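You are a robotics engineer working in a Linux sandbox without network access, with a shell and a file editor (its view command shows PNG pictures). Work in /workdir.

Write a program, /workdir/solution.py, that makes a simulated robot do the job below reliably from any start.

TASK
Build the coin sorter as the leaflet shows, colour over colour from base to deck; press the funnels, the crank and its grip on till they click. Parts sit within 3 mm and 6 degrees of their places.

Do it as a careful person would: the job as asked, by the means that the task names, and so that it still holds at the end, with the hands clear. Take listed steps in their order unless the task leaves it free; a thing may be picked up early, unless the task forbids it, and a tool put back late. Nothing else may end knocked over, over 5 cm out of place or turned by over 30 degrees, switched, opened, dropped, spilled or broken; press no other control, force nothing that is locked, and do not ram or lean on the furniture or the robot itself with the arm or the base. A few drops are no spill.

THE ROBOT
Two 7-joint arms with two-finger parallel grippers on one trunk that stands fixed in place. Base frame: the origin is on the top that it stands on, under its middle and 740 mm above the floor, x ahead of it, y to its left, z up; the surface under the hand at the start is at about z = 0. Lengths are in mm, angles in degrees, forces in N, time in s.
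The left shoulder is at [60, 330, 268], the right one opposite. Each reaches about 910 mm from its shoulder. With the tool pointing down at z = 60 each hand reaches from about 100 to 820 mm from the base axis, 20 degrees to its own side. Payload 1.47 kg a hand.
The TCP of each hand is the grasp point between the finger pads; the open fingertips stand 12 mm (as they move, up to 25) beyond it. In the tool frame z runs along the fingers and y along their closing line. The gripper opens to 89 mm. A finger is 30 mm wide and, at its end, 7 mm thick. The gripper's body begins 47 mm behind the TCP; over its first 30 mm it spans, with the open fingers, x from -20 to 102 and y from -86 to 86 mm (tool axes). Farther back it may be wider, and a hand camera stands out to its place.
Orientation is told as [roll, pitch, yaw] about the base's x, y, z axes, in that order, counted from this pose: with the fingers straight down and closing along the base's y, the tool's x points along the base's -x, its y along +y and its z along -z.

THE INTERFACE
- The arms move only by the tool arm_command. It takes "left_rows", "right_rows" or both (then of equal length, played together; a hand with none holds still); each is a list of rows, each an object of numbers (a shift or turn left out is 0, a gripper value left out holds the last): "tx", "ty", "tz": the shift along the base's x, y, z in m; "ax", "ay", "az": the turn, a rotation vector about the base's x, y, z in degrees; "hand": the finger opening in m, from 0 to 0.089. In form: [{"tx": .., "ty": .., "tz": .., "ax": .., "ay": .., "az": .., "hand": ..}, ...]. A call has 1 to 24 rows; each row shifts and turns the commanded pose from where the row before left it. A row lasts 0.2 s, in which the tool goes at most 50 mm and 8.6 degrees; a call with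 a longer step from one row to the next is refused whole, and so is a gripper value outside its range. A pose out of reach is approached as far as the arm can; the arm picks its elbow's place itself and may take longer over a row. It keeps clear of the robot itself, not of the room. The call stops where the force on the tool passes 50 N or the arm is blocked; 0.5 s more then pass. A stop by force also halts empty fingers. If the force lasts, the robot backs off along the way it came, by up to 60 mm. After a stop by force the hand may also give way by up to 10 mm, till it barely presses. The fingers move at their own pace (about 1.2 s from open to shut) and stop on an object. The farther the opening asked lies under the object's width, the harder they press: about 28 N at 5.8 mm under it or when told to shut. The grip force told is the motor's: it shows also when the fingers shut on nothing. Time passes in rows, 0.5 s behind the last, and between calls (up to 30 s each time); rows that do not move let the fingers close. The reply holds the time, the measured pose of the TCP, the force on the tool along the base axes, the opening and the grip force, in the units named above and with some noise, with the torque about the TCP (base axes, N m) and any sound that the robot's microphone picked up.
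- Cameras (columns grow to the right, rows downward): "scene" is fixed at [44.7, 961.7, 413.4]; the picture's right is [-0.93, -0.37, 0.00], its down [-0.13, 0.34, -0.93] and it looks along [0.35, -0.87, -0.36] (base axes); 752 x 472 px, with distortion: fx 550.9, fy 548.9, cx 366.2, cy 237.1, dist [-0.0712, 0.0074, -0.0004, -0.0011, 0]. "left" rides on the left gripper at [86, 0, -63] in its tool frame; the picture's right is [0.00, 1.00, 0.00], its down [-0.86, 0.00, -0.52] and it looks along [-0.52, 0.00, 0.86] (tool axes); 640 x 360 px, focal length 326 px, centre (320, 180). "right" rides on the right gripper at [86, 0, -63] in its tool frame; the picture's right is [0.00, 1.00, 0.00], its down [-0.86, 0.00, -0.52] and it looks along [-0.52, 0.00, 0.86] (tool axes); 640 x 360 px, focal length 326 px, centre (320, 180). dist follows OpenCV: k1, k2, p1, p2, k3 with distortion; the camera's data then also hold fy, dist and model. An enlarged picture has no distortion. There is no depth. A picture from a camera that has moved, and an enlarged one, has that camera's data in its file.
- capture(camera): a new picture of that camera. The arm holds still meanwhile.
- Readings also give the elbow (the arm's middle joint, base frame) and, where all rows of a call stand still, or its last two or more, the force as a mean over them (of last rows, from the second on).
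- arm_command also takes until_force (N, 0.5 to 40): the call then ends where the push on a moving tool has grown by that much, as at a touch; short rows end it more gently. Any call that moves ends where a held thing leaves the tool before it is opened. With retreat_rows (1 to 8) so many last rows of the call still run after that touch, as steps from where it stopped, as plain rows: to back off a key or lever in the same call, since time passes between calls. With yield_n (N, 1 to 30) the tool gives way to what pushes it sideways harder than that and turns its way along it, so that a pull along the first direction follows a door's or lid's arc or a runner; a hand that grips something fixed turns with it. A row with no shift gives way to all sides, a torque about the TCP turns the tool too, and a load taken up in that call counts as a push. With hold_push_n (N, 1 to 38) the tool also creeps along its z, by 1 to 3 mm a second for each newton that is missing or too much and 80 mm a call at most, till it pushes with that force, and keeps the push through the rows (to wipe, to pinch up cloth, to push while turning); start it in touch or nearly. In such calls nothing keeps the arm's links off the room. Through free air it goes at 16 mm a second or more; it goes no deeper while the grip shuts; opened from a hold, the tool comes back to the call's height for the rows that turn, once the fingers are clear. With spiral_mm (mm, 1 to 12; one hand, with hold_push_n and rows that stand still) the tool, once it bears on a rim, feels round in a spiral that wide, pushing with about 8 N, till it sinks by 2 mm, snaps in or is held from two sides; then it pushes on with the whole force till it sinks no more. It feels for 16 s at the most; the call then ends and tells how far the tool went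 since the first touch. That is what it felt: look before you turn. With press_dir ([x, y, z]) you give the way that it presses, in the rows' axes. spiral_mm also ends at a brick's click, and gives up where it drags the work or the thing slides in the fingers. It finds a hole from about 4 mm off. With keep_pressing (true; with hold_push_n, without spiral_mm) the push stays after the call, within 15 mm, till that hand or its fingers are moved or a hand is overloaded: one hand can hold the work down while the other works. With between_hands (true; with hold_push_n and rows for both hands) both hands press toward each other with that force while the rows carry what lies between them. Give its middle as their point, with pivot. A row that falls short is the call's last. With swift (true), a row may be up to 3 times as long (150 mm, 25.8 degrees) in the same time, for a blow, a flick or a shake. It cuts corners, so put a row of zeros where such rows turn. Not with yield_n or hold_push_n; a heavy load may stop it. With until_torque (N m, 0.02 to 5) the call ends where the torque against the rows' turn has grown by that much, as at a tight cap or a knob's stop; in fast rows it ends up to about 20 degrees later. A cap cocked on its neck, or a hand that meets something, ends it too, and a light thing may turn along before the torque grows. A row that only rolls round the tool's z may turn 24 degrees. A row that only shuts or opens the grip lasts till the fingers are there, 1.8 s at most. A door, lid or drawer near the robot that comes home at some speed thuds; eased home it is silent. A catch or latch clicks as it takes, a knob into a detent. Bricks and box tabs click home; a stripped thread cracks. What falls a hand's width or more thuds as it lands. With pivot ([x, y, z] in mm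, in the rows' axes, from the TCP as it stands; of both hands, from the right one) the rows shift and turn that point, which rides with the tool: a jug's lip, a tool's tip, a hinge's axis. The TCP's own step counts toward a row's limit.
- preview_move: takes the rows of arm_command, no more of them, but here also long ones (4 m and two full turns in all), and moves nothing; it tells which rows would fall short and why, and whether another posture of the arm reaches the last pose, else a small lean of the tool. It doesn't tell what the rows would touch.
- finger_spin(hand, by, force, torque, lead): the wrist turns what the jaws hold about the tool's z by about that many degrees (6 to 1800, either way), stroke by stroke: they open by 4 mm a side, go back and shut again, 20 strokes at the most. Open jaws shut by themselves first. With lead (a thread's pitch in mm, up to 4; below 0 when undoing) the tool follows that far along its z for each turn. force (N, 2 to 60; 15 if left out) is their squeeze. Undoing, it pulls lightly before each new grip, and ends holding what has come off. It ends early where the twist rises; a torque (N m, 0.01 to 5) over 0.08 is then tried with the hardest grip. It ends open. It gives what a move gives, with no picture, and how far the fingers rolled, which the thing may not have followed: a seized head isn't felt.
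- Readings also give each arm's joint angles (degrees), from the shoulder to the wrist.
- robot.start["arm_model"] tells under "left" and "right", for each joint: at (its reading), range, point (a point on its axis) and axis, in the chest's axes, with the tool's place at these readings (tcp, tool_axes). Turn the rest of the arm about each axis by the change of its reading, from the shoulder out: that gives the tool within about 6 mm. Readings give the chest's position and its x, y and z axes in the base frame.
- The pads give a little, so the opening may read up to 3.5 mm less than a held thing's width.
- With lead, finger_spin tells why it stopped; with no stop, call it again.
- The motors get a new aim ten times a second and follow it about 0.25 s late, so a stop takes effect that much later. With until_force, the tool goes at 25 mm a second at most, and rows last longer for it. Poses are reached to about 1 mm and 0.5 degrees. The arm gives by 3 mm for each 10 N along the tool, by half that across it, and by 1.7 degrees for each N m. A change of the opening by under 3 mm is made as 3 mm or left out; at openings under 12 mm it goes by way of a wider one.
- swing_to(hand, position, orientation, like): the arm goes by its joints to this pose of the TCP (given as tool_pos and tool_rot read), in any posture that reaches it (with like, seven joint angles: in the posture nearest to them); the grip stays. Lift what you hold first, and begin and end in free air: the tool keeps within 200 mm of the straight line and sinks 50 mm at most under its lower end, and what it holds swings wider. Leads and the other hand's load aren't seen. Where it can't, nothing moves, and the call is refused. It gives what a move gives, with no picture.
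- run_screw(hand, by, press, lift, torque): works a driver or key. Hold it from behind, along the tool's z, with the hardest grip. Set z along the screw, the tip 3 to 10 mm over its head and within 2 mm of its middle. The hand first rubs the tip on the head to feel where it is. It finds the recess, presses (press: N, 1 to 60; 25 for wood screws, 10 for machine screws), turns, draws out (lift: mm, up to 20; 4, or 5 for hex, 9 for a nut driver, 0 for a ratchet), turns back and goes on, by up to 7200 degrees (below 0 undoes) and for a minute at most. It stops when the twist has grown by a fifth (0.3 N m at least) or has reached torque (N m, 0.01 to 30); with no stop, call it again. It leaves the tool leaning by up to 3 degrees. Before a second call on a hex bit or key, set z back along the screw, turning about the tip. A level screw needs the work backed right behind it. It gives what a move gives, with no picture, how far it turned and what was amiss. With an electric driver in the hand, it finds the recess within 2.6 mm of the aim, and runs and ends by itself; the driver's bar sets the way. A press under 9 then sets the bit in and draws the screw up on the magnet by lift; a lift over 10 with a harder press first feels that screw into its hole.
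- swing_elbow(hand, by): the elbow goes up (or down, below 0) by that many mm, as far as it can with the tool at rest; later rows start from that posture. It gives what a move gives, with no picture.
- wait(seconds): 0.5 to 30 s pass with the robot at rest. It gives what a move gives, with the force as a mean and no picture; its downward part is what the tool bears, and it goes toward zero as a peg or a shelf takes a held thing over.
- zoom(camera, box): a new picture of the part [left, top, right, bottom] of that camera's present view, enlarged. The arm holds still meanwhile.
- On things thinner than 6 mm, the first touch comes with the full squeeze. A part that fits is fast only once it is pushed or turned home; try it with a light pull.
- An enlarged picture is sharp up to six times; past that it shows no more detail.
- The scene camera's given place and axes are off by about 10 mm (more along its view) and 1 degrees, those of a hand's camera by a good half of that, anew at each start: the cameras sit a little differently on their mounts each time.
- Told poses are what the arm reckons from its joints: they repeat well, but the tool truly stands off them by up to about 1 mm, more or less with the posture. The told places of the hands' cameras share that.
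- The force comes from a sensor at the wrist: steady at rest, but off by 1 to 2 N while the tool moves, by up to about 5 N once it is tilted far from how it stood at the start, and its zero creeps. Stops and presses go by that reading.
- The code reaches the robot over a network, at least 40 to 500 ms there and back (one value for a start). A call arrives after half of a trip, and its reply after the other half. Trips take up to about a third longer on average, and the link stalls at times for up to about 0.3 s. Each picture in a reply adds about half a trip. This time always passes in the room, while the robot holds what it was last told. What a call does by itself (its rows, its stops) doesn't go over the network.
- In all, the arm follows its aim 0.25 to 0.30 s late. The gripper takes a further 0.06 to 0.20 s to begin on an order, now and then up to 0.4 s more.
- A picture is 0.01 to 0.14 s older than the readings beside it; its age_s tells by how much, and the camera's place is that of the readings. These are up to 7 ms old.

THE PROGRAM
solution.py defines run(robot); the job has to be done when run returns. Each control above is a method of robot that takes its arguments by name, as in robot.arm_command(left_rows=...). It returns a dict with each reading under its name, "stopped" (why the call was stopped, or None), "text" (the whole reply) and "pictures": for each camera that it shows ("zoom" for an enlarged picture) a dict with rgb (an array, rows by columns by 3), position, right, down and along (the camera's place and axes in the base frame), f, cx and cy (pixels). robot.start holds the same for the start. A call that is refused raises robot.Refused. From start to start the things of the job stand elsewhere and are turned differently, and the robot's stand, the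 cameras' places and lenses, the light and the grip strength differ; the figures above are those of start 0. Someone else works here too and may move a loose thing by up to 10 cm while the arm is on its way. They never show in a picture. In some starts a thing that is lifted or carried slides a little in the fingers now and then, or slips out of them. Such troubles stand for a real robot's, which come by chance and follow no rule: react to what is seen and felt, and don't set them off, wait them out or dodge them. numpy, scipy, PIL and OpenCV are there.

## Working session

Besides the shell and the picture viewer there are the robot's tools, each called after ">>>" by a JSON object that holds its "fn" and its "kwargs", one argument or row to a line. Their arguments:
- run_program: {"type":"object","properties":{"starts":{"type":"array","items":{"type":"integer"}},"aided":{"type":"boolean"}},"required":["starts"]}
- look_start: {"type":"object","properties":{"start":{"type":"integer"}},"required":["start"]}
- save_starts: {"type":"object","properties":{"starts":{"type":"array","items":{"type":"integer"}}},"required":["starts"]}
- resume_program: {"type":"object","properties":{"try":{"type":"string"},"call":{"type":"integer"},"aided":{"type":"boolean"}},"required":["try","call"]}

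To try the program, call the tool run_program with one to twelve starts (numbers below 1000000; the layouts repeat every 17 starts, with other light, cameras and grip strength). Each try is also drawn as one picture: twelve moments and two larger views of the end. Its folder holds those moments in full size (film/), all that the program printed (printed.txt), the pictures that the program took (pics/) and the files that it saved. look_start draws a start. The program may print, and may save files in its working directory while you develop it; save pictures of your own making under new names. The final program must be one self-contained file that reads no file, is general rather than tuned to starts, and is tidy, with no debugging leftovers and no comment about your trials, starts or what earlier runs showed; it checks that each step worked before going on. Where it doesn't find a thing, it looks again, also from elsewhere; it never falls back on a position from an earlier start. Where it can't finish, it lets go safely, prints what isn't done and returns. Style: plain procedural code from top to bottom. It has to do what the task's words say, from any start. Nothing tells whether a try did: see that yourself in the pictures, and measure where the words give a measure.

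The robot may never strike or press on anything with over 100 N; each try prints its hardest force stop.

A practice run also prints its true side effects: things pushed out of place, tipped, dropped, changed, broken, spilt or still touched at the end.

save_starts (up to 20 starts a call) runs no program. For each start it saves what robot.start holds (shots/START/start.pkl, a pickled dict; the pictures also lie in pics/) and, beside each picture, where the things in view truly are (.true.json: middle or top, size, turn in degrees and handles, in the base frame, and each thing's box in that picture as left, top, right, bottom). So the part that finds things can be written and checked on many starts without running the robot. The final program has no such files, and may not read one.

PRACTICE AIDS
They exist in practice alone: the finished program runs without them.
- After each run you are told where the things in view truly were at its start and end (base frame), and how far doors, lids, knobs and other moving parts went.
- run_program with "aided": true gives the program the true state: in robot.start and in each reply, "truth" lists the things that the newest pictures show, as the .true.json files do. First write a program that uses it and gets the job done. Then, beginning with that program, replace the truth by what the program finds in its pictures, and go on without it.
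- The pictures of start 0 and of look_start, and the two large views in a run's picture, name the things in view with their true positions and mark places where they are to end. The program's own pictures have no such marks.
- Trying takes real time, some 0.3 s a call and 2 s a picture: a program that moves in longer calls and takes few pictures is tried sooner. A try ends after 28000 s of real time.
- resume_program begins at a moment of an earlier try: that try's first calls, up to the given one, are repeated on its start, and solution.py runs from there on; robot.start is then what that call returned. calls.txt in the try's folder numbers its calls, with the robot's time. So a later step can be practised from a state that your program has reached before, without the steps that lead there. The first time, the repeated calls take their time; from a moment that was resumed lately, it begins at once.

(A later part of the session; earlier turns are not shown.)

```bash
cd /workdir/dev; cat src/e_*.py src/f_*.py
```

```text
# ---------------------------------------------------------------- finding things

BENCH = np.array([(-60.0, -450.0), (700.0, 660.0)])
# For each colour, the ramps of hue, saturation and brightness within which a pixel counts as it.
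COLOURS = {
    'red': ((-30, -12, 12, 19), (0.15, 0.3, 9, 10), (0.1, 0.2, 9, 10)),
    'orange': ((12, 19, 28.5, 32), (0.25, 0.42, 9, 10), (0.15, 0.3, 9, 10)),
    'yellow': ((35.5, 39.5, 56, 70), (0.25, 0.38, 9, 10), (0.2, 0.4, 9, 10)),
    'green': ((60, 90, 150, 165), (0.1, 0.22, 9, 10), (0.08, 0.16, 9, 10)),
    'blue': ((180, 200, 235, 255), (0.12, 0.25, 9, 10), (0.08, 0.16, 9, 10)),
    'wood': ((27, 30.5, 38, 42), (0.2, 0.3, 0.62, 0.75), (0.4, 0.6, 9, 10)),
    'cream': ((-99, -98, 998, 999), (-2, -1, 0.27, 0.38), (0.65, 1.0, 9, 10)),
    'paper': ((-99, -98, 998, 999), (-2, -1, 0.3, 0.4), (0.35, 0.55, 9, 10)),
    'dark': ((-99, -98, 998, 999), (-2, -1, 0.3, 0.55), (-2, -1, 0.6, 1.6)),
    'steel': ((-99, -98, 998, 999), (-2, -1, 0.45, 0.7), (-2, -1, 9, 10)),
}


def balance_white(arm, shots):
    """Set a camera's colour gains by the bench's wood, which fills most of the pictures."""
    spots = np.mgrid[100:550:10, -400:600:10, 0:1].reshape(3, -1).T
    pixels = np.vstack([sample(shot.rgb, project(shot, spots[unhidden(shot, spots, [])])) for shot in shots]) + 1.0
    tint = np.log(pixels / pixels[:, 1:2])
    warmth = tint[:, 0] - tint[:, 2]
    arm.gains = np.exp([0.19, 0, -0.33] - np.median(tint[warmth > np.median(warmth)], 0))


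def colour_layer(shot, colour):
    """How well each pixel fits a colour, from 0 to 1."""
    if 'hsv' not in shot.layers:
        balanced = cv2.GaussianBlur(shot.rgb, (0, 0), 1) * shot.arm.gains
        hsv = cv2.cvtColor(balanced.astype(np.float32), cv2.COLOR_RGB2HSV)
        shot.layers['hsv'] = (hsv[..., 0] + 60) % 360 - 60, hsv[..., 1], hsv[..., 2] / 140
    if colour not in shot.layers:
        fits = [np.interp(values, ramp, (0, 1, 1, 0)) for values, ramp in zip(shot.layers['hsv'], COLOURS[colour])]
        shot.layers[colour] = np.prod(fits, 0).astype(np.float32)
    return shot.layers[colour]


def edge_layers(shot, reach):
    """For each of eight directions, how clear (0 to 255) an edge runs that way within reach of each pixel."""
    if 'edges' not in shot.layers:
        dx, dy = (cv2.Sobel(tones(shot), cv2.CV_32F, *axis, scale=1 / 8) for axis in ((1, 0), (0, 1)))
        slopes = np.array([norm(dx * s - dy * c) for c, s in around(1, np.arange(8) * 22.5).tolist()])
        clear = np.clip((slopes - 1.5 * np.roll(slopes, 4, 0) - 0.02) / 0.09, 0, 1)
        shot.layers['edges'] = (clear * 255).astype(np.uint8)
    kernel = cv2.getStructuringElement(cv2.MORPH_ELLIPSE if reach < 8 else cv2.MORPH_RECT, (2 * reach + 1,) * 2)
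    return np.array([cv2.dilate(layer, kernel).ravel() for layer in shot.layers['edges']])


def open_view(shot, things):
    """1 at the pixels that neither the fingers nor the things cover."""
    mask = np.zeros(PICTURE[::-1], np.uint8)
    mask[2:-2, 2:-2] = 1
    for item in [shot.fingers, *things]:
        for solid in item.solids:
            corners = place(item.pose, surface([solid], 25.0))
            corners = corners[place(inverse(camera_of(shot)), corners)[:, 2] > 30]
            if len(corners) > 2:
                cv2.fillConvexPoly(mask, cv2.convexHull(project(shot, corners).astype(np.int32)), 0)
    return mask


def pixel_numbers(shot, points, shifts):
    """The number of the pixel under each point, for each shift of them all; those outside fall on the border."""
    camera = camera_of(shot)
    seen = ((points - camera[:3, 3]) @ camera[:3, :3]).T.astype(np.float32)
    seen = seen[:, None] + (shifts @ camera[:3, :3]).T.astype(np.float32)[..., None]
    scale = np.float32(shot.focal) / np.maximum(seen[2], 1)
    column, row = (np.clip(seen[k] * scale + np.float32(shot.centre[k] + 0.5), 0, PICTURE[k] - 1) for k in (0, 1))
    return row.astype(np.int32) * PICTURE[0] + column.astype(np.int32)


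def pixel_size(shot, pose):
    """About how many mm a pixel covers at the height of a pose."""
    return (camera_of(shot)[2, 3] - pose[2, 3]) / shot.focal


def resting_poses(item, rests):
    """The poses in which a thing may lie on the bench, with its middle over the origin."""
    poses = []
    for rest in rests:
        period = item.period if abs(rest[2, 2]) > 0.999 else 180 if item.two_ended else 360
        yaws = np.arange(0, period or 1, 10 if item.period else 5 if item.kind == 'pillar' else 15)
        poses += [grounded(item, pose) for pose in turn(2, yaws) @ rest]
    return poses


def search_view(item, pose, shot, things, grain):
    """What a search for the thing needs of a picture: its open pixels, its edges, and the pixels worth trying."""
    pixel = pixel_size(shot, pose)
    mask = open_view(shot, things)
    colour, points = next(iter(item.paint.items()))
    span = int(norm(item.middle - points).mean() / pixel) + 1
    coloured = cv2.blur(colour_layer(shot, colour) * mask, (2 * span + 1,) * 2) > 0.02
    crossed = edge_layers(shot, span)
    likely = (coloured & (mask > 0)).ravel() & (np.minimum(crossed[:4], crossed[4:]).max(0) > 128)
    edges = sum(edge_layers(shot, max(1, round(reach * grain / pixel))) // 2 for reach in (0.8, 1.6))
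    return Record(shot=shot, mask=mask.ravel(), likely=likely, edges=edges)


def guesses(item, shots, things, area, rests, heights):
    """Poses within an area in which the thing's contours and colours roughly fit the pictures, the best first."""
    level = shift(z=min(heights))
    grain = max(norm(item.high - item.low) / 64, min(pixel_size(shot, level) for shot in shots))
    steps = np.arange(-23, 24, 2) * grain
    grid = np.stack(np.meshgrid(steps, steps, heights), -1).reshape(-1, 3)
    floors = ('base', 'deck', 'hopper ring', 'star wheel') if max(heights) > 15 else ()
    screens = [other for other in things if other.name not in floors]
    views = [search_view(item, level, shot, screens, grain) for shot in shots]
    poses, found = resting_poses(item, rests), []
    centre = np.array([[0, 0, min(place(poses[0], item.middle)[2], 60)]])
    for x, y in np.mgrid[tuple(slice(low + 24 * grain, high + 24 * grain, 48 * grain)
                               for low, high in area.T)].reshape(2, -1).T:
        shifts = grid + (x, y, 0)
        shifts = shifts[(shifts[:, :2] < area[1]).all(1) & (distance(things, shifts + 6 * UP, 5.0) > 0)]
        pixels = [pixel_numbers(view.shot, centre, shifts)[:, 0] for view in views]
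        seeing = [view for view, numbers in zip(views, pixels) if view.mask[numbers].any()]
        shifts = shifts[np.any([view.likely[numbers] for view, numbers in zip(views, pixels)], 0)]
        for pose in poses if len(shifts) else ():
            found += best_shifts(item, pose, seeing, shifts)
    return sorted((guess for guess in found if guess[0] > 0.1), key=first, reverse=True)


def best_shifts(item, pose, views, shifts):
    """The score and the shifted pose for the best of the shifts at each height."""
    painted, counted = np.zeros((2, len(item.paint), len(shifts)))
    for view in views:
        for k, (colour, points) in enumerate(item.paint.items()):
            pixels = pixel_numbers(view.shot, place(pose, points), shifts)
            painted[k] += (colour_layer(view.shot, colour).ravel()[pixels] * view.mask[pixels]).sum(1)
            counted[k] += view.mask[pixels].sum(1)
    painted = (painted / (counted + 2)).mean(0)
    likely = painted > max(0.25, 0.6 * painted.max())
    if not likely.any():
        return []
    shifts, lined, counted = shifts[likely], 0, 0
    there = shift(*shifts.mean(0)) @ pose
    for view in views:
        eye = place(inverse(there), camera_of(view.shot)[:3, 3])
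        points, directions = contours(item, eye)
        chosen = np.arange(0, len(points), len(points) // 70 + 1)
        chosen = chosen[in_plain_sight(eye, points[chosen], [posed(item, np.eye(4))])]
        points, directions = points[chosen], directions[chosen]
        along = picture_lines(view.shot, there, points, directions)[1]
        way = np.round(np.arctan2(along[:, 1], along[:, 0]) * 8 / np.pi).astype(int) % 8
        pixels = pixel_numbers(view.shot, place(pose, points), shifts)
        lined += (view.edges[way, pixels] * view.mask[pixels]).mean(1) / 255
        counted += view.mask[pixels].mean(1)
    scores = lined / (counted + 0.4) * np.sqrt(painted[likely])
    best = [np.argmax(scores * (shifts[:, 2] == height)) for height in np.unique(shifts[:, 2])]
    return [(scores[k], shift(*shifts[k]) @ pose) for k in best]


def paint_match(item, pose, shots, things=()):
    """How well the colours in the pictures fit the thing in this pose, from 0 to 1."""
    matches = []
    for colour, points in item.paint.items():
        points = place(pose, points)
        values = [sample(colour_layer(shot, colour), project(shot, points))[unhidden(shot, points, things)]
                  for shot in shots]
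        matches.append(np.concatenate(values))
    return np.mean([values.mean() for values in matches if len(values)] or [0])


def shown_part(item, pose, shots, things):
    """The largest part of the thing that one of the pictures shows, from 0 to 1."""
    return max(unhidden(shot, place(pose, item.skin[::len(item.skin) // 60 + 1]), things).mean() for shot in shots)


def end_evidence(item, pose, shots, things):
    """How many more points are found than missed of the circles that tell the ends of a tube or the grip apart."""
    ends = [(64, item.high[0] - 3.1, 1)] if item.kind == 'tube' else [(0, 4.5, -1), (29.2, 6.9, 1)]
    out, total = np.c_[around(1, range(0, 360, 15)), np.zeros(24)], 0
    for shot in shots:
        sight = place(inverse(pose), camera_of(shot)[:3, 3])
        for height, radius, facing in ends:
            if facing * unit(sight - height * UP)[2] > 0.2:
                points = radius * out + height * UP
                offsets = edges_near(shot, *picture_lines(shot, pose, points, np.cross(UP, out)),
                                     np.clip(0.7 * shot.focal / norm(sight), 1, 4))
                total += np.where(np.isfinite(offsets), 1, -1)[unhidden(shot, place(pose, points), things)].sum()
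    return total


def other_way_round(item, pose, shots, things=()):
    """The fit of a tube, the grip or the crank turned over, if the pictures speak for that; else None."""
    def weight(pose, share):
        points = np.mean([len(shown_contours(shot, item, pose, things)[0]) for shot in shots])
        return (share - 0.4) * points + 3 * pose[2, 2]

    slack, swapped = [3, 3, 2, 0.05, 0.05, 3], pose @ end_over_end(item)
    if item.kind in ('tube', 'grip'):
        other = fit(item, swapped, shots, slack, things)
        better = end_evidence(item, other[0], shots, things) > end_evidence(item, pose, shots, things) + 10
    elif item.kind == 'crank':
        rolled = [end @ shift(z=12) @ turn(0, 180) for end in (pose, swapped)]
        others = [swapped] + [other for other in rolled if underside(item, other) > underside(item, pose) - 4]
        other = max((fit(item, other, shots, slack, things) for other in others), key=lambda found: weight(*found))
        better = weight(*other) > max(weight(*fit(item, pose, shots, slack, things)), 0) + 4
    else:
        return None
    return other if better else None


def settle(item, pose, shots, things, doubt, trust=0.25):
    """Fit a thing that lies about, at most about doubt off the pose. Gives (quality, pose).

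    It keeps its lean unless it fits clearly better with another. Where its colours do not match, the quality
    falls to the part trust of it.
    """
    pixels = doubt / min(pixel_size(shot, pose) for shot in shots)
    if pixels > 4:
        pose = fit(item, pose, shots, [2 * doubt, 2 * doubt, 3, 0.05, 0.05, 8], things,
                   widths=np.linspace(min(1.5 * pixels, 20), 6, 3))[0]
    pose, share = fit(item, pose, shots, [6, 6, 4, 0.05, 0.05, 10], things)
    if share > 0.3:
        pose, share = other_way_round(item, pose, shots, things) or (pose, share)
    tilted, tilted_share = fit(item, pose, shots, [4, 4, 4, 10, 10, 5], things)
    if tilted_share > share + 0.08 and angle_between(tilted[:3, 2], pose[:3, 2]) < 9.5:
        pose, share = other_way_round(item, tilted, shots, things) or (tilted, tilted_share)
    askew = 4 < angle_between(pose[:3, 2], UP) % 90 < 86
    coloured = np.interp(paint_match(item, pose, shots, things), (0, 0.6), (trust, 1))
    return share * coloured * (1 - 0.1 * askew), pose


def settle_lying_pillar(item, quality, pose, shots, things):
    """Fit a lying pillar again from nearby, since its gleam and its shadow run along it as its edges do.

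    A fit whose edges go on beyond its ends has caught some longer thing, and counts for less.
    """
    for change in np.random.default_rng(0).normal(0, [3, 3, 3, 0, 0, 3], (20, 6)):
        if 0.25 < quality < 0.7:
            again = settle(item, varied(pose, change, item.middle), shots, things, 2)
            quality, pose = max((quality, pose), again, key=first)
    beyond = max(fit(item, pose @ shift(z=end), shots, [0.01] * 6, things, widths=[1.5])[1] for end in (-90, 90))
    return quality * np.interp(beyond, (0.1, 0.5), (0.9, 0.45)), pose


def find(item, shots, things, area=BENCH, rests=None, heights=(0, TRAY_TOP), in_view=0.7):
    """The quality and the pose of the thing's best fit among those that lie free of the other things.

    A fit counts less where the pictures show less of the thing than the part in_view.
    """
    results, tried = [(0.0, None)], []
    grain = norm(item.high - item.low) / 64
    rests = [*item.rests, *item.leans] if rests is None else rests
    for score, pose in guesses(item, shots, things, area, rests, heights):
        middle = place(pose, item.middle)
        alike = [other for other in tried if norm(place(other, item.middle) - middle) < 20 * grain]
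        alike = [other for other in alike if norm(other[2] - pose[2]) < 0.01]
        if len(alike) > 1 or any(np.abs(other - pose)[:3, :3].max() < 0.4 for other in alike):
            continue
        if len(tried) == 16 or score < 0.6 * max(results, key=first)[0]:
            break
        tried.append(pose)
        quality, pose = settle(item, pose, shots, things, 2 * grain)
        if item.kind == 'pillar' and abs(pose[2, 2]) < 0.5:
            quality, pose = settle_lying_pillar(item, quality, pose, shots, things)
        skin = place(pose, item.skin)
        if (distance(things, np.r_[skin, skin + 6 * UP], 0.0).min() > -2.5
                and all(norm(place(pose, item.middle) - spot) > 15 for spot in item.ruled_out)):
            results.append((quality * min(1, shown_part(item, pose, shots, things) / in_view), pose))
    return max(results, key=first)


def find_leaflet(shots):
    """The leaflet, which leans back at the far side of the bench; it is known by paper ending along its edges."""
    def border(gap):
        return np.array([(x, 0, -gap) for x in range(-200, 201, 25)]
                        + [(side * (210 + gap), 0, z) for side in (-1, 1) for z in range(10, 131, 12)], float)

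    leaflet, guessed = make_leaflet(), []
    shifts = np.mgrid[440:660:5, -250:450:5, 0:1].reshape(3, -1).T
    views = [(shot, open_view(shot, []).ravel(), colour_layer(shot, 'paper').ravel()) for shot in shots]
    for pose in turn(2, range(75, 106, 2)) @ leaflet.rests[0]:
        scores = 0
        for shot, mask, paper in views:
            inner, outer = (pixel_numbers(shot, place(pose, border(gap)), shifts) for gap in (-6, 8))
            scores += ((paper[inner] - paper[outer]) * mask[inner] * mask[outer]).sum(1)
        guessed.append((scores.max(), shift(*shifts[scores.argmax()]) @ pose))
    leaflet.pose, share = fit(leaflet, max(guessed, key=first)[1], shots, [5, 5, 1, 0.3, 0.3, 2], widths=(6, 4, 3, 2))
    leaflet.missing = share < 0.3
    return leaflet
# ---------------------------------------------------------------- learning where everything is

FOUND = 0.42
SURVEY = {'right': [(430, -260), (430, 0), (160, -220), (160, 20)],
          'left': [(430, 240), (430, 480), (200, 480), (190, 240)]}
SEARCH_ORDER = ['base', 'deck', 'hopper ring', 'star wheel', 'funnel', 'tube', 'pillar', 'crank', 'grip']


def area_around(point, reach):
    return np.array([point[:2] - reach, point[:2] + reach])


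def loose_parts(job):
    return [item for item in job.kit if item not in job.built and not item.missing]


def look_over_bench(job, lean):
    """Pictures of the whole bench, from the hands that are free."""
    shots = []
    for name, targets in SURVEY.items():
        for target in targets:
            for arm in sorted(free_arms(job), key=lambda arm: arm.name != name):
                try:
                    go_and_face(job, [arm], np.array([*target, 0.0]), 430, lean)
                except Setback:
                    continue
                shots.append(photograph(job, arm))
                break
    if not shots:
        raise Setback('the bench cannot be looked over')
    return shots


def calibrate(job, arm, base):
    """Learn how the camera truly sits on this hand, from pictures of the base.

    Those of the whole bench count too: only where the base is off the middle do they show the camera's roll.
    """
    for _ in range(3):
        views = [(330, 15), (290, 30), (290, 30), (340, 45), (330, 30)]
        shots = [shot for shot in job.overview if shot.arm is arm]
        shots += look_around(job, [arm], middle_of(base), views, base, margin=0)
        sightings = [(shot, *find(base, [shot], [], area_around(middle_of(base), 95), heights=(0,))) for shot in shots]
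        sightings = [(shot, pose) for shot, quality, pose in sightings if quality > 0.3]
        sightings = [(shot, pose) for shot, pose in sightings if norm((pose - sightings[-1][1])[:3, 3]) < 25]
        if len(sightings) < 4:
            continue
        corners = np.c_[CORNERS, np.full(4, base.high[2])]
        pixels = [project(shot, place(pose, corners)) for shot, pose in sightings]
        last = sightings[-1][1]
        rough = shift(*last[:2, 3]) @ turn(2, yaw_of(last))

        def misses(change):
            arm.mount = varied(np.eye(4), change[:6])
            base.pose = rough @ shift(*change[6:8]) @ turn(2, change[8])
            return np.concatenate([(project(shot, place(base.pose, corners)) - seen).ravel()
                                   for (shot, _), seen in zip(sightings, pixels)] + [change[:3] / 6, change[3:6]])

        misses(least_squares(misses, np.zeros(9), loss='soft_l1').x)
        base.pose, share = fit(base, base.pose, list(map(first, sightings)), [3, 3, 0.01, 0.01, 0.01, 2],
                               widths=(8, 5, 3, 2, 1.5), mount_slack=[4, 4, 6, 1, 1, 1])
        if share > 0.55:
            return
    raise Setback(f'the {arm.name} camera cannot be calibrated on the base')


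def heights_for(item):
    """What a part may lie on: the bench, a tray, the deck's strips or what it was last seen on."""
    heights = [0, TRAY_TOP] + [20] * (item.kind == 'deck')
    last = 0 if item.missing else underside(item, item.pose)
    return heights + [last] * bool(last > max(heights) + 4)


def note_pose(item, quality, pose):
    """Take a pose that was found for a part, if it is good enough; a round part gets its x axis upmost."""
    item.missing = quality < FOUND
    if not item.missing:
        pose = shift(z=max(0, -underside(item, pose))) @ pose
        upright = item.period or abs(pose[2, 2]) > 0.999
        item.pose = pose if upright else pose @ turn(2, np.degrees(np.arctan2(pose[2, 1], pose[2, 0])))
    return not item.missing


def inspect(job, item):
    """Look closely from two sides at where a part seems to be; tell whether it is there, or else rule the spot out."""
    middle, reach = middle_of(item), 190 + norm(item.high - item.low) / 2
    try:
        shots = look_around(job, free_arms(job), middle, [(reach, 35)] * 2, item)
        sighting = find(item, shots, seen_things(job, item), area_around(middle, 15), heights=heights_for(item))
    except Setback:
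        sighting = 0, None
    item.ruled_out = [] if note_pose(item, *sighting) else item.ruled_out + [middle]
    return not item.missing


def check_loose_parts(job, shots):
    """Mark as missing the loose parts that the pictures should show and do not."""
    for item in loose_parts(job):
        things = seen_things(job, item)
        showing = [shot for shot in shots if shown_part(item, item.pose, [shot], things) > 0.9]
        if showing and settle(item, item.pose, showing, things, 3)[0] < 0.25:
            item.missing = True


def search_levels(job, item, shots, area):
    """The quality and the pose of a part's best fit on the bench, on the base or on the deck.

    Its likeliest rest gets a search of its own, so that the many other ones cannot crowd it out.
    """
    things = seen_things(job, item)
    searches = [(area, item.rests[:1], (0, TRAY_TOP)), (area, None, (0, TRAY_TOP))]
    for floor in (other for other in things if other.name in ('base', 'deck')):
        tops = (21,) if floor.kind == 'base' else (6, 10.5)
        searches.append((area_around(floor.pose[:3, 3], 110), None, floor.pose[2, 3] + np.array(tops)))
    return max((find(item, shots, things, *search) for search in searches), key=first)


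def locate(job, item):
    """Search for a missing part: round the place where it was last, then over the whole bench from new angles."""
    item.ruled_out = []
    for lean in ([None] if item.pose is not None else []) + [15, 30]:
        if lean is None:
            target = middle_of(item) * (1, 1, 0)
            shots, area = look_around(job, free_arms(job), target, [(420, 15)] * 2), area_around(target, 180)
        else:
            shots, area = look_over_bench(job, lean), BENCH
        check_loose_parts(job, shots)
        for _ in range(3):
            quality, pose = search_levels(job, item, shots, area)
            if not note_pose(item, 1.25 * quality, pose):
                break
            if inspect(job, item):
                return True
    return False


def spot_parts(job):
    """Search the first pictures for the missing parts, and tell which of those found need a closer look."""
    doubtful = []
    for item in sorted((item for item in job.kit if item.missing), key=lambda item: SEARCH_ORDER.index(item.kind)):
        rests = item.rests[:1 if item.kind in ('pillar', 'crank') else 4]
        quality, pose = find(item, job.overview, seen_things(job), rests=rests, heights=heights_for(item))
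        deceptive = item.kind in ('pillar', 'crank', 'grip') or item.ruled_out
        if note_pose(item, quality, pose) and (deceptive or quality < 0.52 or pose[2, 2] < 0.9):
            doubtful.append(item)
    return doubtful


def survey(job):
    """Find the base, calibrate both cameras on it, and find the leaflet and the parts."""
    base, shots = job.kit[0], job.overview
    unknown = thing('unknown', [block(90, 900, -900, 900, 0, 130), block(490, 900, -900, 900, 0, 280)], np.eye(4))
    job.room.append(unknown)
    for arm in job.arms.values():
        choose_rest(job, arm)
    for lean in (0, 15, 30):
        shots += look_over_bench(job, lean)
        for arm in {shot.arm for shot in shots}:
            balance_white(arm, [shot for shot in shots if shot.arm is arm])
        if note_pose(base, *max((find(base, [shot], [], heights=(0,)) for shot in shots), key=first)):
            break
    else:
        raise Setback('the base is not to be found')
    for arm in reversed(job.arms.values()):
        calibrate(job, arm, base)
    leaflet = find_leaflet(shots)
    job.room.append(thing('leaflet', [block(530, 900, -900, 900, 0, 280)], np.eye(4)) if leaflet.missing else leaflet)
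    for _ in range(2):
        doubtful = spot_parts(job)
        if not any(item.missing for item in job.kit):
            job.room = [item for item in job.room if item is not unknown]
        for item in doubtful:
            inspect(job, item)
    for item in job.kit:
        if item.missing:
            locate(job, item)
    job.room = [item for item in job.room if item is not unknown]
    job.room += [thing('holder', [lathe([(10, 0), (17, 0), (17, 21), (10, 21)])], shift(*item.pose[:2, 3]))
                 for item in loose_parts(job) if item.kind == 'pillar']
```

```bash
cd /workdir/dev; cat src/g_*.py
```

```text
# ---------------------------------------------------------------- planning a transfer

CRUISING_HEIGHT = 135.0
# By how much the fingers stand wider than a part, to take it and to let it go.
PICK_PLAY, TIGHT_PLAY, RELEASE_PLAY = 14.0, 6.0, 10.0
# Grasps that cost this much serve only to set a part aside or to turn it over.
MAKESHIFT = 150
SLIGHT, ASLANT = (0, 20, -20), (45, -45, 60, -60, 75, -75, 90, -90)


def grasp_of(width, low, tilt=0, frame=LEVEL, across=None, cost=0):
    """A way to hold a part: the tool's pose in the part's frame, leaning by tilt from the z axis of a frame on it.

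    The fingers reach down to the height low in that frame, and by across past its axis. A lean that brings the
    camera low costs more, since the camera then judges distances poorly.
    """
    cos, sin = around(1, abs(tilt))
    across = 15 * cos + 10 * sin if across is None else across
    tip = shift(np.sign(tilt) * (15 * cos - across), 0, low + 15 * sin)
    pose = frame @ tip @ turn(1, tilt) @ FINGERS_DOWN @ shift(z=-fingertip(width))
    return Record(pose=pose, width=width, cost=cost + max(0.8 * tilt, -1.3 * tilt))


def crank_grasps():
    """The crank is held by its sides at the hole; as makeshifts elsewhere along it, by its faces, or by its ends."""
    grasps = [grasp_of(22, 2.5, tilt, frame) for tilt in SLIGHT for frame in shift(3) @ turn(2, (0, 180))]
    for roll, tilt in product((0, 90, 180, 270), (0, 25, -25, 50, -50)):
        width, low, places = (12, -6, (-4, 15)) if roll % 180 else (22, -3.5, (-4, 22, 48))
        grasps += [grasp_of(width, low, tilt, frame, around(30, tilt)[0], MAKESHIFT + roll / 9)
                   for x in places for frame in shift(x, 0, 6) @ turn(0, roll) @ turn(2, (0, 180))]
    return grasps + [grasp_of(66, low, tilt, frame, 9, MAKESHIFT) for low, roll in ((-4, 0), (0, 180))
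                     for tilt in ASLANT[:4] for frame in shift(22, 0, 6) @ turn(0, roll) @ turn(2, (90, 270))]


def round_grasps(item):
    """A round part is held across its upper end; as makeshifts across its lower end, by a tip, or from end to end."""
    low, low_aslant, low_inverted = {'tube': (38, 28, 22), 'funnel': (13, 7, 16.3), 'pillar': (74, 62, 40),
                                     'grip': (8, 2.5, 0)}[item.kind]
    width, length, across = 2 * item.high[1], item.high[2], min(item.high[1] - 2.5, 12)
    grasps = [grasp_of(width, low - abs(tilt) / 6, tilt) for tilt in (0, 15, -15, 30, -30)]
    grasps += [grasp_of(width, low_aslant, tilt, across=across) for tilt in ASLANT]
    if item.kind == 'funnel':
        # Upside down, it is taken by its collar.
        width, across = 2 * (TUBE_RADIUS[item.colour] + 3.2), 17
    else:
        # The fingertips cross the axis at the height tip.
        tip = {'tube': 52, 'pillar': 87, 'grip': 14}[item.kind]
        for end in (LEVEL, end_over_end(item))[:2 - item.two_ended]:
            for tilt in (25, -25, *ASLANT):
                cos, sin = around(1, abs(tilt))
                low = tip - max(0, 30 * cos - across) * sin / cos
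                grasps.append(grasp_of(width, low, tilt, end, across, MAKESHIFT + 30))
            grasps += [grasp_of(width, tip, 0, end @ shift(x), cost=MAKESHIFT + 30) for x in (-8, 0, 8)]
    grasps += [grasp_of(width, low_inverted, tilt, end_over_end(item), across, MAKESHIFT) for tilt in ASLANT]
    if length < OPEN:
        endways = shift(*item.middle) @ turn(2, 90) @ turn(0, 90)
        grasps += [grasp_of(length, low, tilt, endways, 7, MAKESHIFT + 3 * (low + 7))
                   for low in (-7, -1) for tilt in (5, -5, 30, -30)]
    return grasps


def grasps_of(item):
    """The ways to hold a part, the best first."""
    if item.kind == 'deck':
        grasps = [grasp_of(12, 9, tilt, frame) for tilt in SLIGHT for frame in turn(2, range(0, 360, 30))]
    elif item.kind == 'hopper ring':
        grasps = [grasp_of(5, 14, tilt, frame) for tilt in SLIGHT for frame in shift(60.6) @ turn(2, (90, 270))]
    elif item.kind == 'star wheel':
        grasps = [grasp_of(26, 22, tilt, frame) for tilt in SLIGHT for frame in turn(2, (0, 30, 60))]
    else:
        grasps = crank_grasps() if item.kind == 'crank' else round_grasps(item)
    return sorted(grasps, key=cost_of)


def stations(item, pose, grasp, depth=12):
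    """Poses of the tool about a grasp: drawn far back, just clear of the part, at it, and lifted with it."""
    tool = pose @ grasp
    clear = fingertip(0) - place(inverse(grasp), item.skin)[:, 2].min() + 8
    far = np.clip((CRUISING_HEIGHT + 25 - tool[2, 3]) / max(-tool[2, 2], 0.1), clear + 40, max(150, clear + 40))
    rise = max(CRUISING_HEIGHT - underside(item, pose), depth + 25)
    return tool @ shift(z=-far), tool @ shift(z=-clear), tool, shift(z=rise) @ tool


def crowding(job, item, pose, grasp, opening, depth=12):
    """How tight it is for the gripper on its way to and from a grasp; infinite where it would touch something."""
    far, near, tool, lifted = stations(item, pose, grasp, depth)
    balls = gripper_balls(opening)
    centres = place(np.array([far, near, (near + tool) / 2, tool, (tool + lifted) / 2, lifted]), balls[:, :3])
    radii = balls[:, 3] + 4 * (balls[:, 3] > 0)
    floor = np.where(radii > 0, TRAY_TOP, np.clip(underside(item, pose), 0, TRAY_TOP))
    if (centres[..., 2] - radii - floor).min() < 1:
        return np.inf
    body = [other for other in job.room if other.name in ('foot', 'stand')]
    gaps = np.minimum(distance(obstacles(job, [item]), centres, radii + 20), distance(body, centres, radii + 32) - 12)
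    gaps = (gaps - radii).min(0)
    return np.inf if gaps.min() < 1.2 else (np.exp(-gaps / 5) * (1 + radii / 2)).sum()


def hidden_part(job, item, pose, tool):
    """How much of a part other things hide from the camera of a tool, from 0 to 1."""
    points = place(pose, item.skin[::len(item.skin) // 12 + 1])
    return 1 - in_plain_sight(place(tool, CAMERA[:3, 3]), points, seen_things(job, item)).mean()


def best_way(job, arm, item, poses, grasp, openings, depth=None):
    """The best of the poses of a part to take it in, or with a depth to put it in; None if there is none.

    The fingers get the first of the openings for which there is room. A way costs more where the camera
    will not see the part, and where the tool stood when something went wrong.
    """
    ways = []
    for pose in (pose for pose in poses if (pose @ grasp)[2, 2] < 0.1):
        for rank, opening in enumerate(openings):
            cost = 25 * rank + crowding(job, item, pose, grasp, opening, depth or 12)
            if np.isfinite(cost):
                break
        else:
            continue
        far, near, tool, lifted = stations(item, pose, grasp, depth or 12)
        found = best_posture(job, arm, [far, tool, lifted] if depth is None else [lifted, tool, far])
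        if found is None:
            continue
        if depth is None:
            cost += 50 * (hidden_part(job, item, pose, far) + hidden_part(job, item, pose, near))
        else:
            cost += 150 * hidden_part(job, item, shift(z=depth + 22) @ pose, shift(z=depth + 22) @ tool)
        cost += 60 * sum(norm((tool - other)[:3, 3]) < 12 and np.abs(tool - other)[:3, :3].max() < 0.2
                         for other in job.shunned)
        ways.append(Record(cost=cost + found[0], arm=arm, grasp=grasp, pose=pose, joints=found[1], opening=opening))
    return min(ways, key=cost_of, default=None)


def plan_transfer(job, item, goals, depth):
    """The best arm and grasp to take a part to one of the goals, which lie that deep in other parts; or None."""
    best, poses = None, same_poses(item, item.pose)
    if item.two_ended:
        poses = np.concatenate([poses, poses @ end_over_end(item)])
    for grasp in grasps_of(item):
        if (best and best.cost < grasp.cost + 45) or (depth and grasp.cost >= MAKESHIFT):
            break
        for arm in job.arms.values():
            way = best_way(job, arm, item, poses, grasp.pose, (grasp.width + PICK_PLAY, grasp.width + TIGHT_PLAY))
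            onward = way and best_way(job, arm, item, goals, grasp.pose, [grasp.width + RELEASE_PLAY], depth)
            if onward:
                way.cost, way.width = way.cost + onward.cost + grasp.cost + 10 * arm.resting, grasp.width
                best = min(best or way, way, key=cost_of)
    return best


def plan_step(job, step):
    return plan_transfer(job, step.item, same_poses(step.item, goal_of(step)), step.depth)


def plan_ahead(job, step, pose):
    """The plan for a step as it would be with its part in this pose, once the steps before it are done."""
    present = [item.pose for item in job.kit]
    for earlier in job.steps[:job.steps.index(step)]:
        earlier.item.pose = goal_of(earlier)
    step.item.pose = pose
    plan = plan_step(job, step)
    for item, kept in zip(job.kit, present):
        item.pose = kept
    return plan


def bare_share(job, spots, radius):
    """How much of the ground about each spot the first pictures show as bare bench, from 0 to 1."""
    patch = np.vstack([around(radius * share, range(0, 360, 30)) for share in (0.4, 1)])
    patches = spots[:, None] + np.c_[patch, np.zeros(len(patch))]
    return np.max([(sample(colour_layer(shot, 'wood'), project(shot, patches))
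                    * in_picture(project(shot, patches))).mean(1) for shot in job.overview], 0)


def spare_places(job, item):
    """For each arm, up to three spots of bare bench that have much room about them."""
    spots = np.mgrid[140:520:20, -380:600:20, 0:1].reshape(3, -1).T.astype(float)
    radius = norm(item.high - item.low) / 2 + 12
    bare = bare_share(job, spots, radius)
    room = distance(obstacles(job), spots + 15 * UP, 120.0)
    room = np.minimum(room, distance(job.kit[:1], spots, 200.0) - 50)
    chosen = []
    for arm in job.arms.values():
        stretch = norm(spots[:, :2] - arm.shoulder[:2])
        merit = np.where((bare > 0.85) & (room > radius) & (stretch < 560), room - np.abs(stretch - 380) / 6, -np.inf)
        for _ in range(3):
            if np.isfinite(merit.max()):
                chosen.append(spots[merit.argmax()])
                merit[norm(spots - chosen[-1]) < 70] = -np.inf
    return chosen


def places_aside(job, item):
    """Places to put a part down in, upright ones and lying ones; each is a stack of poses that are as good."""
    upright = [turn(2, range(0, 360, 30)) @ grounded(item, LEVEL)] * (item.kind != 'pillar')
    lying = [turn(2, yaw) @ grounded(item, rest) @ turn(2, [0] if item.period else [90, 270])
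             for rest in item.rests if abs(rest[2, 2]) < 0.5 for yaw in range(0, 360, 45)]
    spots = spare_places(job, item)
    return [[shift(*spot) @ poses for spot in spots for poses in kind] for kind in (upright, lying) if kind and spots]


def plan_aside(job, step):
    """A plan and the goals to move a part to a spare place, best to one from which it can go straight in; or None."""
    item, kinds = step.item, places_aside(job, step.item)
    plans = [plan_transfer(job, item, np.concatenate(places), 0) for places in kinds]
    for places in (places for places, plan in zip(kinds, plans) if plan):
        onward = [plan_ahead(job, step, poses[0]) for poses in places]
        costs = np.array([plan.cost if plan else np.inf for plan in onward])
        for limit in (costs.min() + 30, 1000) if np.isfinite(costs.min()) else ():
            goals = np.concatenate([poses for poses, cost in zip(places, costs) if cost < limit])
            plan = plan_transfer(job, item, goals, 0)
            if plan:
                return plan, goals
    return next(((plan, np.concatenate(places)) for places, plan in zip(kinds, plans) if plan), None)


def best_stroke(job, item, direction):
    """The stroke in this direction that best brings a part into the open, and its gain; none goes over a ledge."""
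    things, skin = obstacles(job, [item]), place(item.pose, item.skin[::len(item.skin) // 80 + 1])
    strokes, ground = np.arange(0, 111, 10)[:, None] * direction, underside(item, item.pose)
    points = skin + strokes[:, None]
    shadows = points * (1, 1, 0) + ground * UP
    tightness = sum(np.exp(-distance(things, shadows + rise * UP, 100.0) / reach).mean(1)
                    for rise, reach in ((14, 12), (90, 30)))
    passable = distance(things, points + 3 * UP, 0.0).min(1) > -2.5
    borne = (ground < 15) | ((distance(things, shadows, 8.0) < 7).mean(1) > 0.7)
    gains = (300 * (tightness[0] - tightness) - norm(strokes) / 2) * np.cumprod(passable & borne)
    return strokes[gains.argmax()], gains.max()


def shoving_poses(item, heading):
    """Poses of the tool to shove a part this way with the shut fingertips, from behind it or else from on top of it.

    Each comes with its cost, which grows the more it leans and pushes off centre, and with whether it is on top.
    """
    ahead, balls, tips_down = turn(2, heading), gripper_balls(0), FINGERS_DOWN @ shift(z=-fingertip(0))
    skin, middle = place(inverse(ahead) @ item.pose, item.skin), place(inverse(ahead), middle_of(item))
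    rear = np.array([skin[:, 0].min() - 4, skin[skin[:, 0] < skin[:, 0].min() + 6, 1].mean(), skin[:, 2].min() + 4])
    slants = [turn(2, side) @ turn(1, lean) @ turn(2, -side) for lean in (20, 40) for side in range(0, 360, 45)]
    for slant, roll, aside in product([LEVEL] + slants, range(0, 360, 90), (0, -5, 5)):
        tool = slant @ turn(2, roll) @ tips_down
        tips = place(tool, balls[balls[:, 3] == 0, :3])
        tips = tips[tips[:, 2] < tips[:, 2].min() + 15]
        cost = angle_between(slant[:3, 2], UP) / 2 + 3 * abs(rear[1] - aside - middle[1])
        yield ahead @ shift(*(rear - (tips[:, 0].max(), aside, tips[:, 2].min()))) @ tool, cost, False
    top = skin[skin[:, 2] > skin[:, 2].max() - 1].mean(0)
    for lead, roll in product((0, 4, 8), (0, 180)):
        yield ahead @ shift(*(top + (lead, 0, 0))) @ turn(2, roll) @ tips_down, 90 + 5 * lead, True


def plan_shove(job, item):
    """A way to set the fingertips to a part, with the stroke that shoves it into the open; or None."""
    lengthways = yaw_of(item.pose if item.kind == 'crank' else item.pose @ turn(1, -90))
    options, ways = [], []
    for heading in np.r_[lengthways + np.arange(0, 360, 30), yaw_of(job.kit[0].pose) + np.arange(0, 360, 90)]:
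        stroke, gain = best_stroke(job, item, np.r_[around(1, heading), 0])
        for tool, cost, on_top in shoving_poses(item, heading) if gain > 8 else ():
            grasp = inverse(item.pose) @ tool
            for share in np.linspace(0, 1, 5):
                if np.isfinite(cost):
                    cost += crowding(job, item, shift(*share * stroke) @ item.pose, grasp, 0) / 5
            options.append((cost - gain, grasp, stroke, on_top))
    for cost, grasp, stroke, on_top in sorted(options, key=first)[:60]:
        for arm in free_arms(job):
            way = np.isfinite(cost) and best_way(job, arm, item, [item.pose], grasp, [0])
            onward = way and best_way(job, arm, item, [shift(*stroke) @ item.pose], grasp, [0])
            if onward:
                way.cost, way.stroke, way.on_top = cost + max(way.cost, onward.cost) / 2, stroke, on_top
                ways.append(way)
    return min(ways, key=cost_of, default=None)
```

```bash
cd /workdir/dev; cat src/h_*.py
```

```text
# ---------------------------------------------------------------- taking a part and putting it down

def follow(job, item, shot):
    """Correct a part's pose by a picture in which it should be about where it was, and tell whether it is."""
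    things, last = seen_things(job, item), item.pose
    quality, pose = settle(item, last, [shot], things, 2, trust=0.8)
    if quality < 0.65:
        near_by = find(item, [shot], things, area_around(middle_of(item), 15), heights=heights_for(item), in_view=0.3)
        quality, pose = max((quality + 0.05, pose), near_by, key=first)
    if note_pose(item, quality, pose) and max(pose_error(item, item.pose, last)) < 8:
        item.pose = aligned(item, item.pose, last)
        return True
    return False


def holds_load(job, arm):
    return max(arm.width - 4.5, 1.5) < opening_of(job, arm) < arm.width + 3


def close_on(job, item, plan):
    """Go to a part, correcting its pose by two pictures on the way down, and close the fingers on it."""
    arm, plan.arm.width, item.pose = plan.arm, plan.width, plan.pose
    travel(job, arm, plan.joints)
    set_fingers(job, arm, plan.opening)
    for _ in range(2):
        if not follow(job, item, photograph(job, arm, item)):
            if item.missing:
                job.shunned.append(plan.pose @ plan.grasp)
            raise Setback(f'the {item.name} does not lie as it did')
        _, near, tool, _ = stations(item, item.pose, plan.grasp)
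        must_move(job, arm, near, until_force=8)
    item.missing = True
    job.shunned.append(tool)
    if not move(job, arm, tool, stride=5, until_force=5):
        if norm((tool_of(job, arm) - tool)[:3, 3]) > 6:
            raise Setback(f'the fingers met something on their way to the {item.name}')
        move(job, arm, shift(z=1.5) @ arm.aim)
    set_fingers(job, arm, 0)
    pause(job)
    if not holds_load(job, arm):
        raise Setback(f'the fingers did not close on the {item.name}')
    job.shunned.pop()
    item.missing, item.origin = False, item.pose
    arm.load, arm.grasp = item, inverse(tool_of(job, arm)) @ item.pose
    arm.grasp[1, 3] += place(inverse(plan.grasp), item.middle)[1] - place(arm.grasp, item.middle)[1]


def take(job, item, plan):
    close_on(job, item, plan)
    arm, lifted = plan.arm, stations(item, item.pose, plan.grasp)[3]
    must_move(job, arm, shift(z=20) @ arm.aim, stride=5)
    must_move(job, arm, shift(z=lifted[2, 3] - arm.aim[2, 3]) @ arm.aim)


def carry(job, arm, goals, depth):
    """Bring the load high over the handiest of the goals, and tell which that is; None if none can be reached."""
    for _ in range(4):
        way = best_way(job, arm, arm.load, goals, inverse(arm.grasp), [arm.width + RELEASE_PLAY], depth)
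        if way is None:
            return None
        try:
            travel(job, arm, way.joints)
            return way.pose
        except Setback:
            pause(job)
            if not holds_load(job, arm):
                raise
    return None


def measure_load(job, arm, shot):
    """Correct by a picture how the part sits in the fingers; it may have slid or swung."""
    item, closing = arm.load, shot.tool[:3, 1]
    if not holds_load(job, arm):
        raise Setback(f'the {item.name} has slipped out')
    aside = unit(np.cross(closing, UP))
    axes, pivot = np.c_[aside, closing, np.cross(aside, closing)], place(inverse(item.pose) @ shot.tool, 12 * UP)
    # Slide, swing, slack, and by how much better the fit must be than that of the part at rest in the fingers.
    cases = [(0, 0, [0.3, 0.4, 0.3, 0.5, 0.5, 1.5], 0)]
    cases += [(slide, 0, [0.4, 0.4, 2, 0.5, 0.5, 1.5], 0.05) for slide in (*range(2, 21, 3), -3, -6, -9)]
    cases += [(slide, swing, [2, 0.4, 2, 0.7, 3, 1.5], 0.15) for slide in (0, 6) for swing in (0, 8, -8, 18, -18)]
    best = 0.22, None
    for slide, swing, slack, handicap in cases:
        if best[0] + handicap < 0.85:
            guess = varied(item.pose, np.r_[-slide * UP, swing * closing], pivot)
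            pose, share = fit(item, guess, [shot], slack, axes=axes, widths=(10, 7, 5, 3, 2, 1.5))
            best = max(best, (share - handicap, pose), key=first)
    if best[1] is None:
        raise Setback(f'the {item.name} cannot be made out in the fingers')
    item.pose = best[1]
    arm.grasp = inverse(shot.tool) @ item.pose


def tool_for(arm, goal):
    """The pose of the tool that has its load at the goal, with the least turn from where it is."""
    return aligned(arm.load, goal, arm.load.pose) @ inverse(arm.grasp)


def let_go(job, arm):
    """Open the fingers and draw the hand back."""
    item, arm.load = arm.load, None
    set_fingers(job, arm, arm.width + RELEASE_PLAY)
    far, near, _, _ = stations(item, item.pose, inverse(arm.grasp))
    must_move(job, arm, near, stride=8)
    must_move(job, arm, far)


def lay_down(job, arm, goals):
    """Put the load down at one of the goals and let go; tell whether that could be done."""
    item = arm.load
    for _ in range(3):
        goal = carry(job, arm, goals, 0)
        if goal is None:
            break
        try:
            measure_load(job, arm, photograph(job, arm))
        except Setback:
            if not holds_load(job, arm):
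                raise
        above, target = arm.aim, tool_for(arm, goal)
        if move(job, arm, shift(z=25) @ target, until_force=6):
            move(job, arm, shift(z=-3) @ target, stride=2, until_force=3)
        if tool_of(job, arm)[2, 3] < target[2, 3] + 9 or not holds_load(job, arm):
            let_go(job, arm)
            item.missing = not follow(job, item, photograph(job, arm, item))
            return True
        job.shunned.append(target)
        must_move(job, arm, above, stride=10)
    return False


def set_aside(job, step):
    """Move a part to where it can be taken in another way; tell whether a way was found."""
    plan, goals = plan_aside(job, step) or (None, None)
    if plan is not None:
        take(job, step.item, plan)
        if not lay_down(job, plan.arm, goals):
            raise Setback(f'the {step.item.name} cannot be set aside')
    return plan is not None


def shove(job, item):
    """Move a part that cannot be taken into the open with the fingertips; tell whether a way was found."""
    plan = plan_shove(job, item)
    if plan is not None:
        arm, plan.arm.width = plan.arm, 0
        _, near, tool, _ = stations(item, item.pose, plan.grasp)
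        travel(job, arm, plan.joints)
        set_fingers(job, arm, 0)
        job.shunned.append(tool)
        item.missing = True
        must_move(job, arm, near, until_force=8)
        if not (move(job, arm, shift(z=-3 * plan.on_top) @ tool, stride=1, until_force=3) or plan.on_top):
            move(job, arm, shift(z=1.5) @ arm.aim)
        pause(job)
        move(job, arm, shift(*plan.stroke) @ arm.aim, stride=3, until_force=8)
        must_move(job, arm, arm.aim @ shift(z=-100), stride=8)
    return plan is not None


# ---------------------------------------------------------------- putting a part in

def shift_built(job, anchor, pose):
    """Take a new pose for a part of the sorter; what is built on it goes along, and if it went far, all does."""
    change = pose @ inverse(anchor.pose)
    far = norm((pose - anchor.pose)[:3, 3]) > 8
    for item in job.built[0 if far else job.built.index(anchor):]:
        item.pose = change @ item.pose


def measure_anchor(job, anchor, shots, guess=None):
    """Correct by pictures where a part of the sorter is, and tell whether it is about where it was, or at the guess."""
    things = seen_things(job, anchor) + [arm.load for arm in job.arms.values() if arm.load is not None]
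    pose, share = fit(anchor, anchor.pose if guess is None else guess, shots, [3, 3, 0.4, 0.03, 0.03, 3], things,
                      widths=(8, 5, 3, 2, 1.5))
    if share > 0.45:
        shift_built(job, anchor, pose)
    return share > 0.45


def locate_anchor(job, arms, anchor):
    """Search for a part of the sorter round the place where it was; those on the deck's post can only have turned."""
    on_post, origin = anchor.kind in ('star wheel', 'crank'), anchor.pose[:3, 3]
    reach = 40 if on_post else 140
    for lean in (15, 30):
        shots = look_around(job, arms, origin, [(260 + reach, lean)] * 2, anchor, reach)
        if measure_anchor(job, anchor, shots):
            return
        quality, pose = find(anchor, shots, [], area_around(origin, reach), [LEVEL], origin[2:], in_view=0.4)
        if quality > 0.25 and not (on_post and norm(pose[:3, 3] - origin) > 8):
            guess = shift(*pose[:2, 3], origin[2]) @ turn(2, yaw_of(aligned(anchor, pose, anchor.pose)))
            if measure_anchor(job, anchor, shots, guess):
                return
    raise Setback(f'the {anchor.name} is not to be found')


def bear(job, arm, zero, push):
    """Move the aim so that the tool bears down with this force and gives way to the side."""
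    felt = force_of(job, arm) - zero - push * UP
    along = arm.aim[:3, 2]
    step = 0.17 * (felt + along * (along @ felt))
    move(job, arm, shift(*(step * min(1, 3 / max(norm(step), 1e-6)))) @ arm.aim)
    pause(job)


def push_home(job, arm, target, clicks, most):
    """Go down to the tool's pose at which the part is home, giving way to the side; tell by how much it stays above.

    While the tool does not sink, the push grows up to the force most.
    """
    pause(job)
    zero, job.sounds = force_of(job, arm), ''
    move(job, arm, shift(z=-1) @ target, stride=3, until_force=4)
    pause(job)
    push, stalled, before, deepest = 6, 0, np.inf, -16 if clicks else -4
    for _ in range(40):
        felt, gap = (force_of(job, arm) - zero)[2], tool_of(job, arm)[2, 3] - target[2, 3]
        if 'snap' in job.sounds or (not clicks and gap < 1.5 and felt > 3) or stalled > 2 or gap < deepest:
            break
        if before - gap < 0.6:
            stalled += push == most
            push = min(push + 6, most)
        before = gap
        bear(job, arm, zero, push)
    if norm(force_of(job, arm) - zero) > 4:
        move(job, arm, shift(*(tool_of(job, arm) - arm.aim)[:3, 3]) @ arm.aim)
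    return gap


def put_in(job, arm, step):
    """Line the load up over its place by a picture, put it in and let go.

    If it does not go in, it is tried again a little off, first along the camera's line of sight.
    """
    item, anchor, lined_up = step.item, step.anchor, False
    for along, across in [(0, 0), (0, 0), (1.4, 0), (-1.4, 0), (0, 1.4), (0, -1.4), (2.8, 0), (-2.8, 0)]:
        if not lined_up and carry(job, arm, same_poses(item, goal_of(step)), step.depth) is None:
            break
        must_move(job, arm, shift(z=step.depth + 22) @ tool_for(arm, goal_of(step)), until_force=8)
        job.shunned.append(tool_for(arm, goal_of(step)))
        shot = photograph(job, arm)
        measure_load(job, arm, shot)
        if other_way_round(item, item.pose, [shot]):
            arm.grasp, item.origin = arm.grasp @ end_over_end(item), item.origin @ end_over_end(item)
            raise Setback(f'the {item.name} is held the wrong way round')
        lined_up = item.kind == 'deck' or measure_anchor(job, anchor, [shot])
        if not lined_up:
            must_move(job, arm, stations(item, item.pose, inverse(arm.grasp))[3])
            locate_anchor(job, [arm], anchor)
            continue
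        job.shunned.pop()
        sideways = unit(arm.aim[:3, 1] * (1, 1, 0))
        target = shift(*(along * np.cross(sideways, UP) + across * sideways)) @ tool_for(arm, goal_of(step))
        must_move(job, arm, shift(z=step.depth + 14) @ target)
        gap = push_home(job, arm, target, step.clicks, 27 if step.clicks else 14)
        step.clicked |= step.clicks and 'snap' in job.sounds
        if step.clicks and not step.clicked and gap < 4.5:
            measure_load(job, arm, photograph(job, arm))
            gap = (item.pose - goal_of(step))[2, 3]
        if step.clicked or -4 < gap < min(0.45 * step.depth, 4.5):
            return let_go(job, arm)
    raise Setback(f'the {item.name} does not go in')


def press(job, step):
    """Press a part that stands at its place down with the fingertips, till it clicks."""
    item, goals = step.item, same_poses(step.item, goal_of(step))
    opening, top = {'funnel': (34, 26), 'crank': (11, 12), 'grip': (0, 29.2)}[item.kind]
    ways = [best_way(job, arm, item, goals, grasp_of(opening, top, 0, frame).pose, [opening])
            for frame in turn(2, (0, 180)[:1 + bool(item.period)]) for arm in free_arms(job)]
    way = min(filter(None, ways), key=lambda way: way.cost + 30 * way.arm.resting, default=None)
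    if way is None:
        raise Setback(f'the {item.name} cannot be reached to press it')
    arm = way.arm
    travel(job, arm, way.joints)
    set_fingers(job, arm, opening)
    if not follow(job, item, photograph(job, arm, item)):
        raise Setback(f'the {item.name} does not stand as it did')
    far, near, tool, _ = stations(item, shift(*(item.pose - way.pose)[:2, 3]) @ way.pose, way.grasp)
    must_move(job, arm, shift(z=5) @ near, until_force=8)
    push_home(job, arm, tool, True, 38)
    step.clicked |= 'snap' in job.sounds
    must_move(job, arm, far)
    return arm


def sits_right(job, step, shots):
    """Whether the pictures show the part at its place; its pose is set to what they show there."""
    item, goal, things = step.item, goal_of(step), seen_things(job, step.item)
    quality, pose = settle(item, goal, shots, things, 3)
    for rise in (step.depth / 2, step.depth) if quality < 0.65 else ():
        raised_quality, raised = settle(item, shift(z=rise) @ goal, shots, things, 3)
        if raised_quality > quality + 0.08:
            quality, pose = raised_quality, raised
    off, turned = pose_error(item, pose, goal)
    item.missing, item.pose = quality < FOUND, aligned(item, pose, goal)
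    return not item.missing and off < 2.6 and turned < 4


def confirm(job, step, shots=()):
    """Whether the part sits at its place, by the pictures or else by a closer look from two sides."""
    item = step.item
    if not (shots and measure_anchor(job, step.anchor, shots) and sits_right(job, step, shots)):
        item.missing, item.pose = False, goal_of(step)
        shots = look_around(job, free_arms(job), middle_of(item), [(240, 30)] * 2, item, margin=50)
        measure_anchor(job, step.anchor, shots)
        if not sits_right(job, step, shots):
            return False
    item.pose = goal_of(step)
    return True
```

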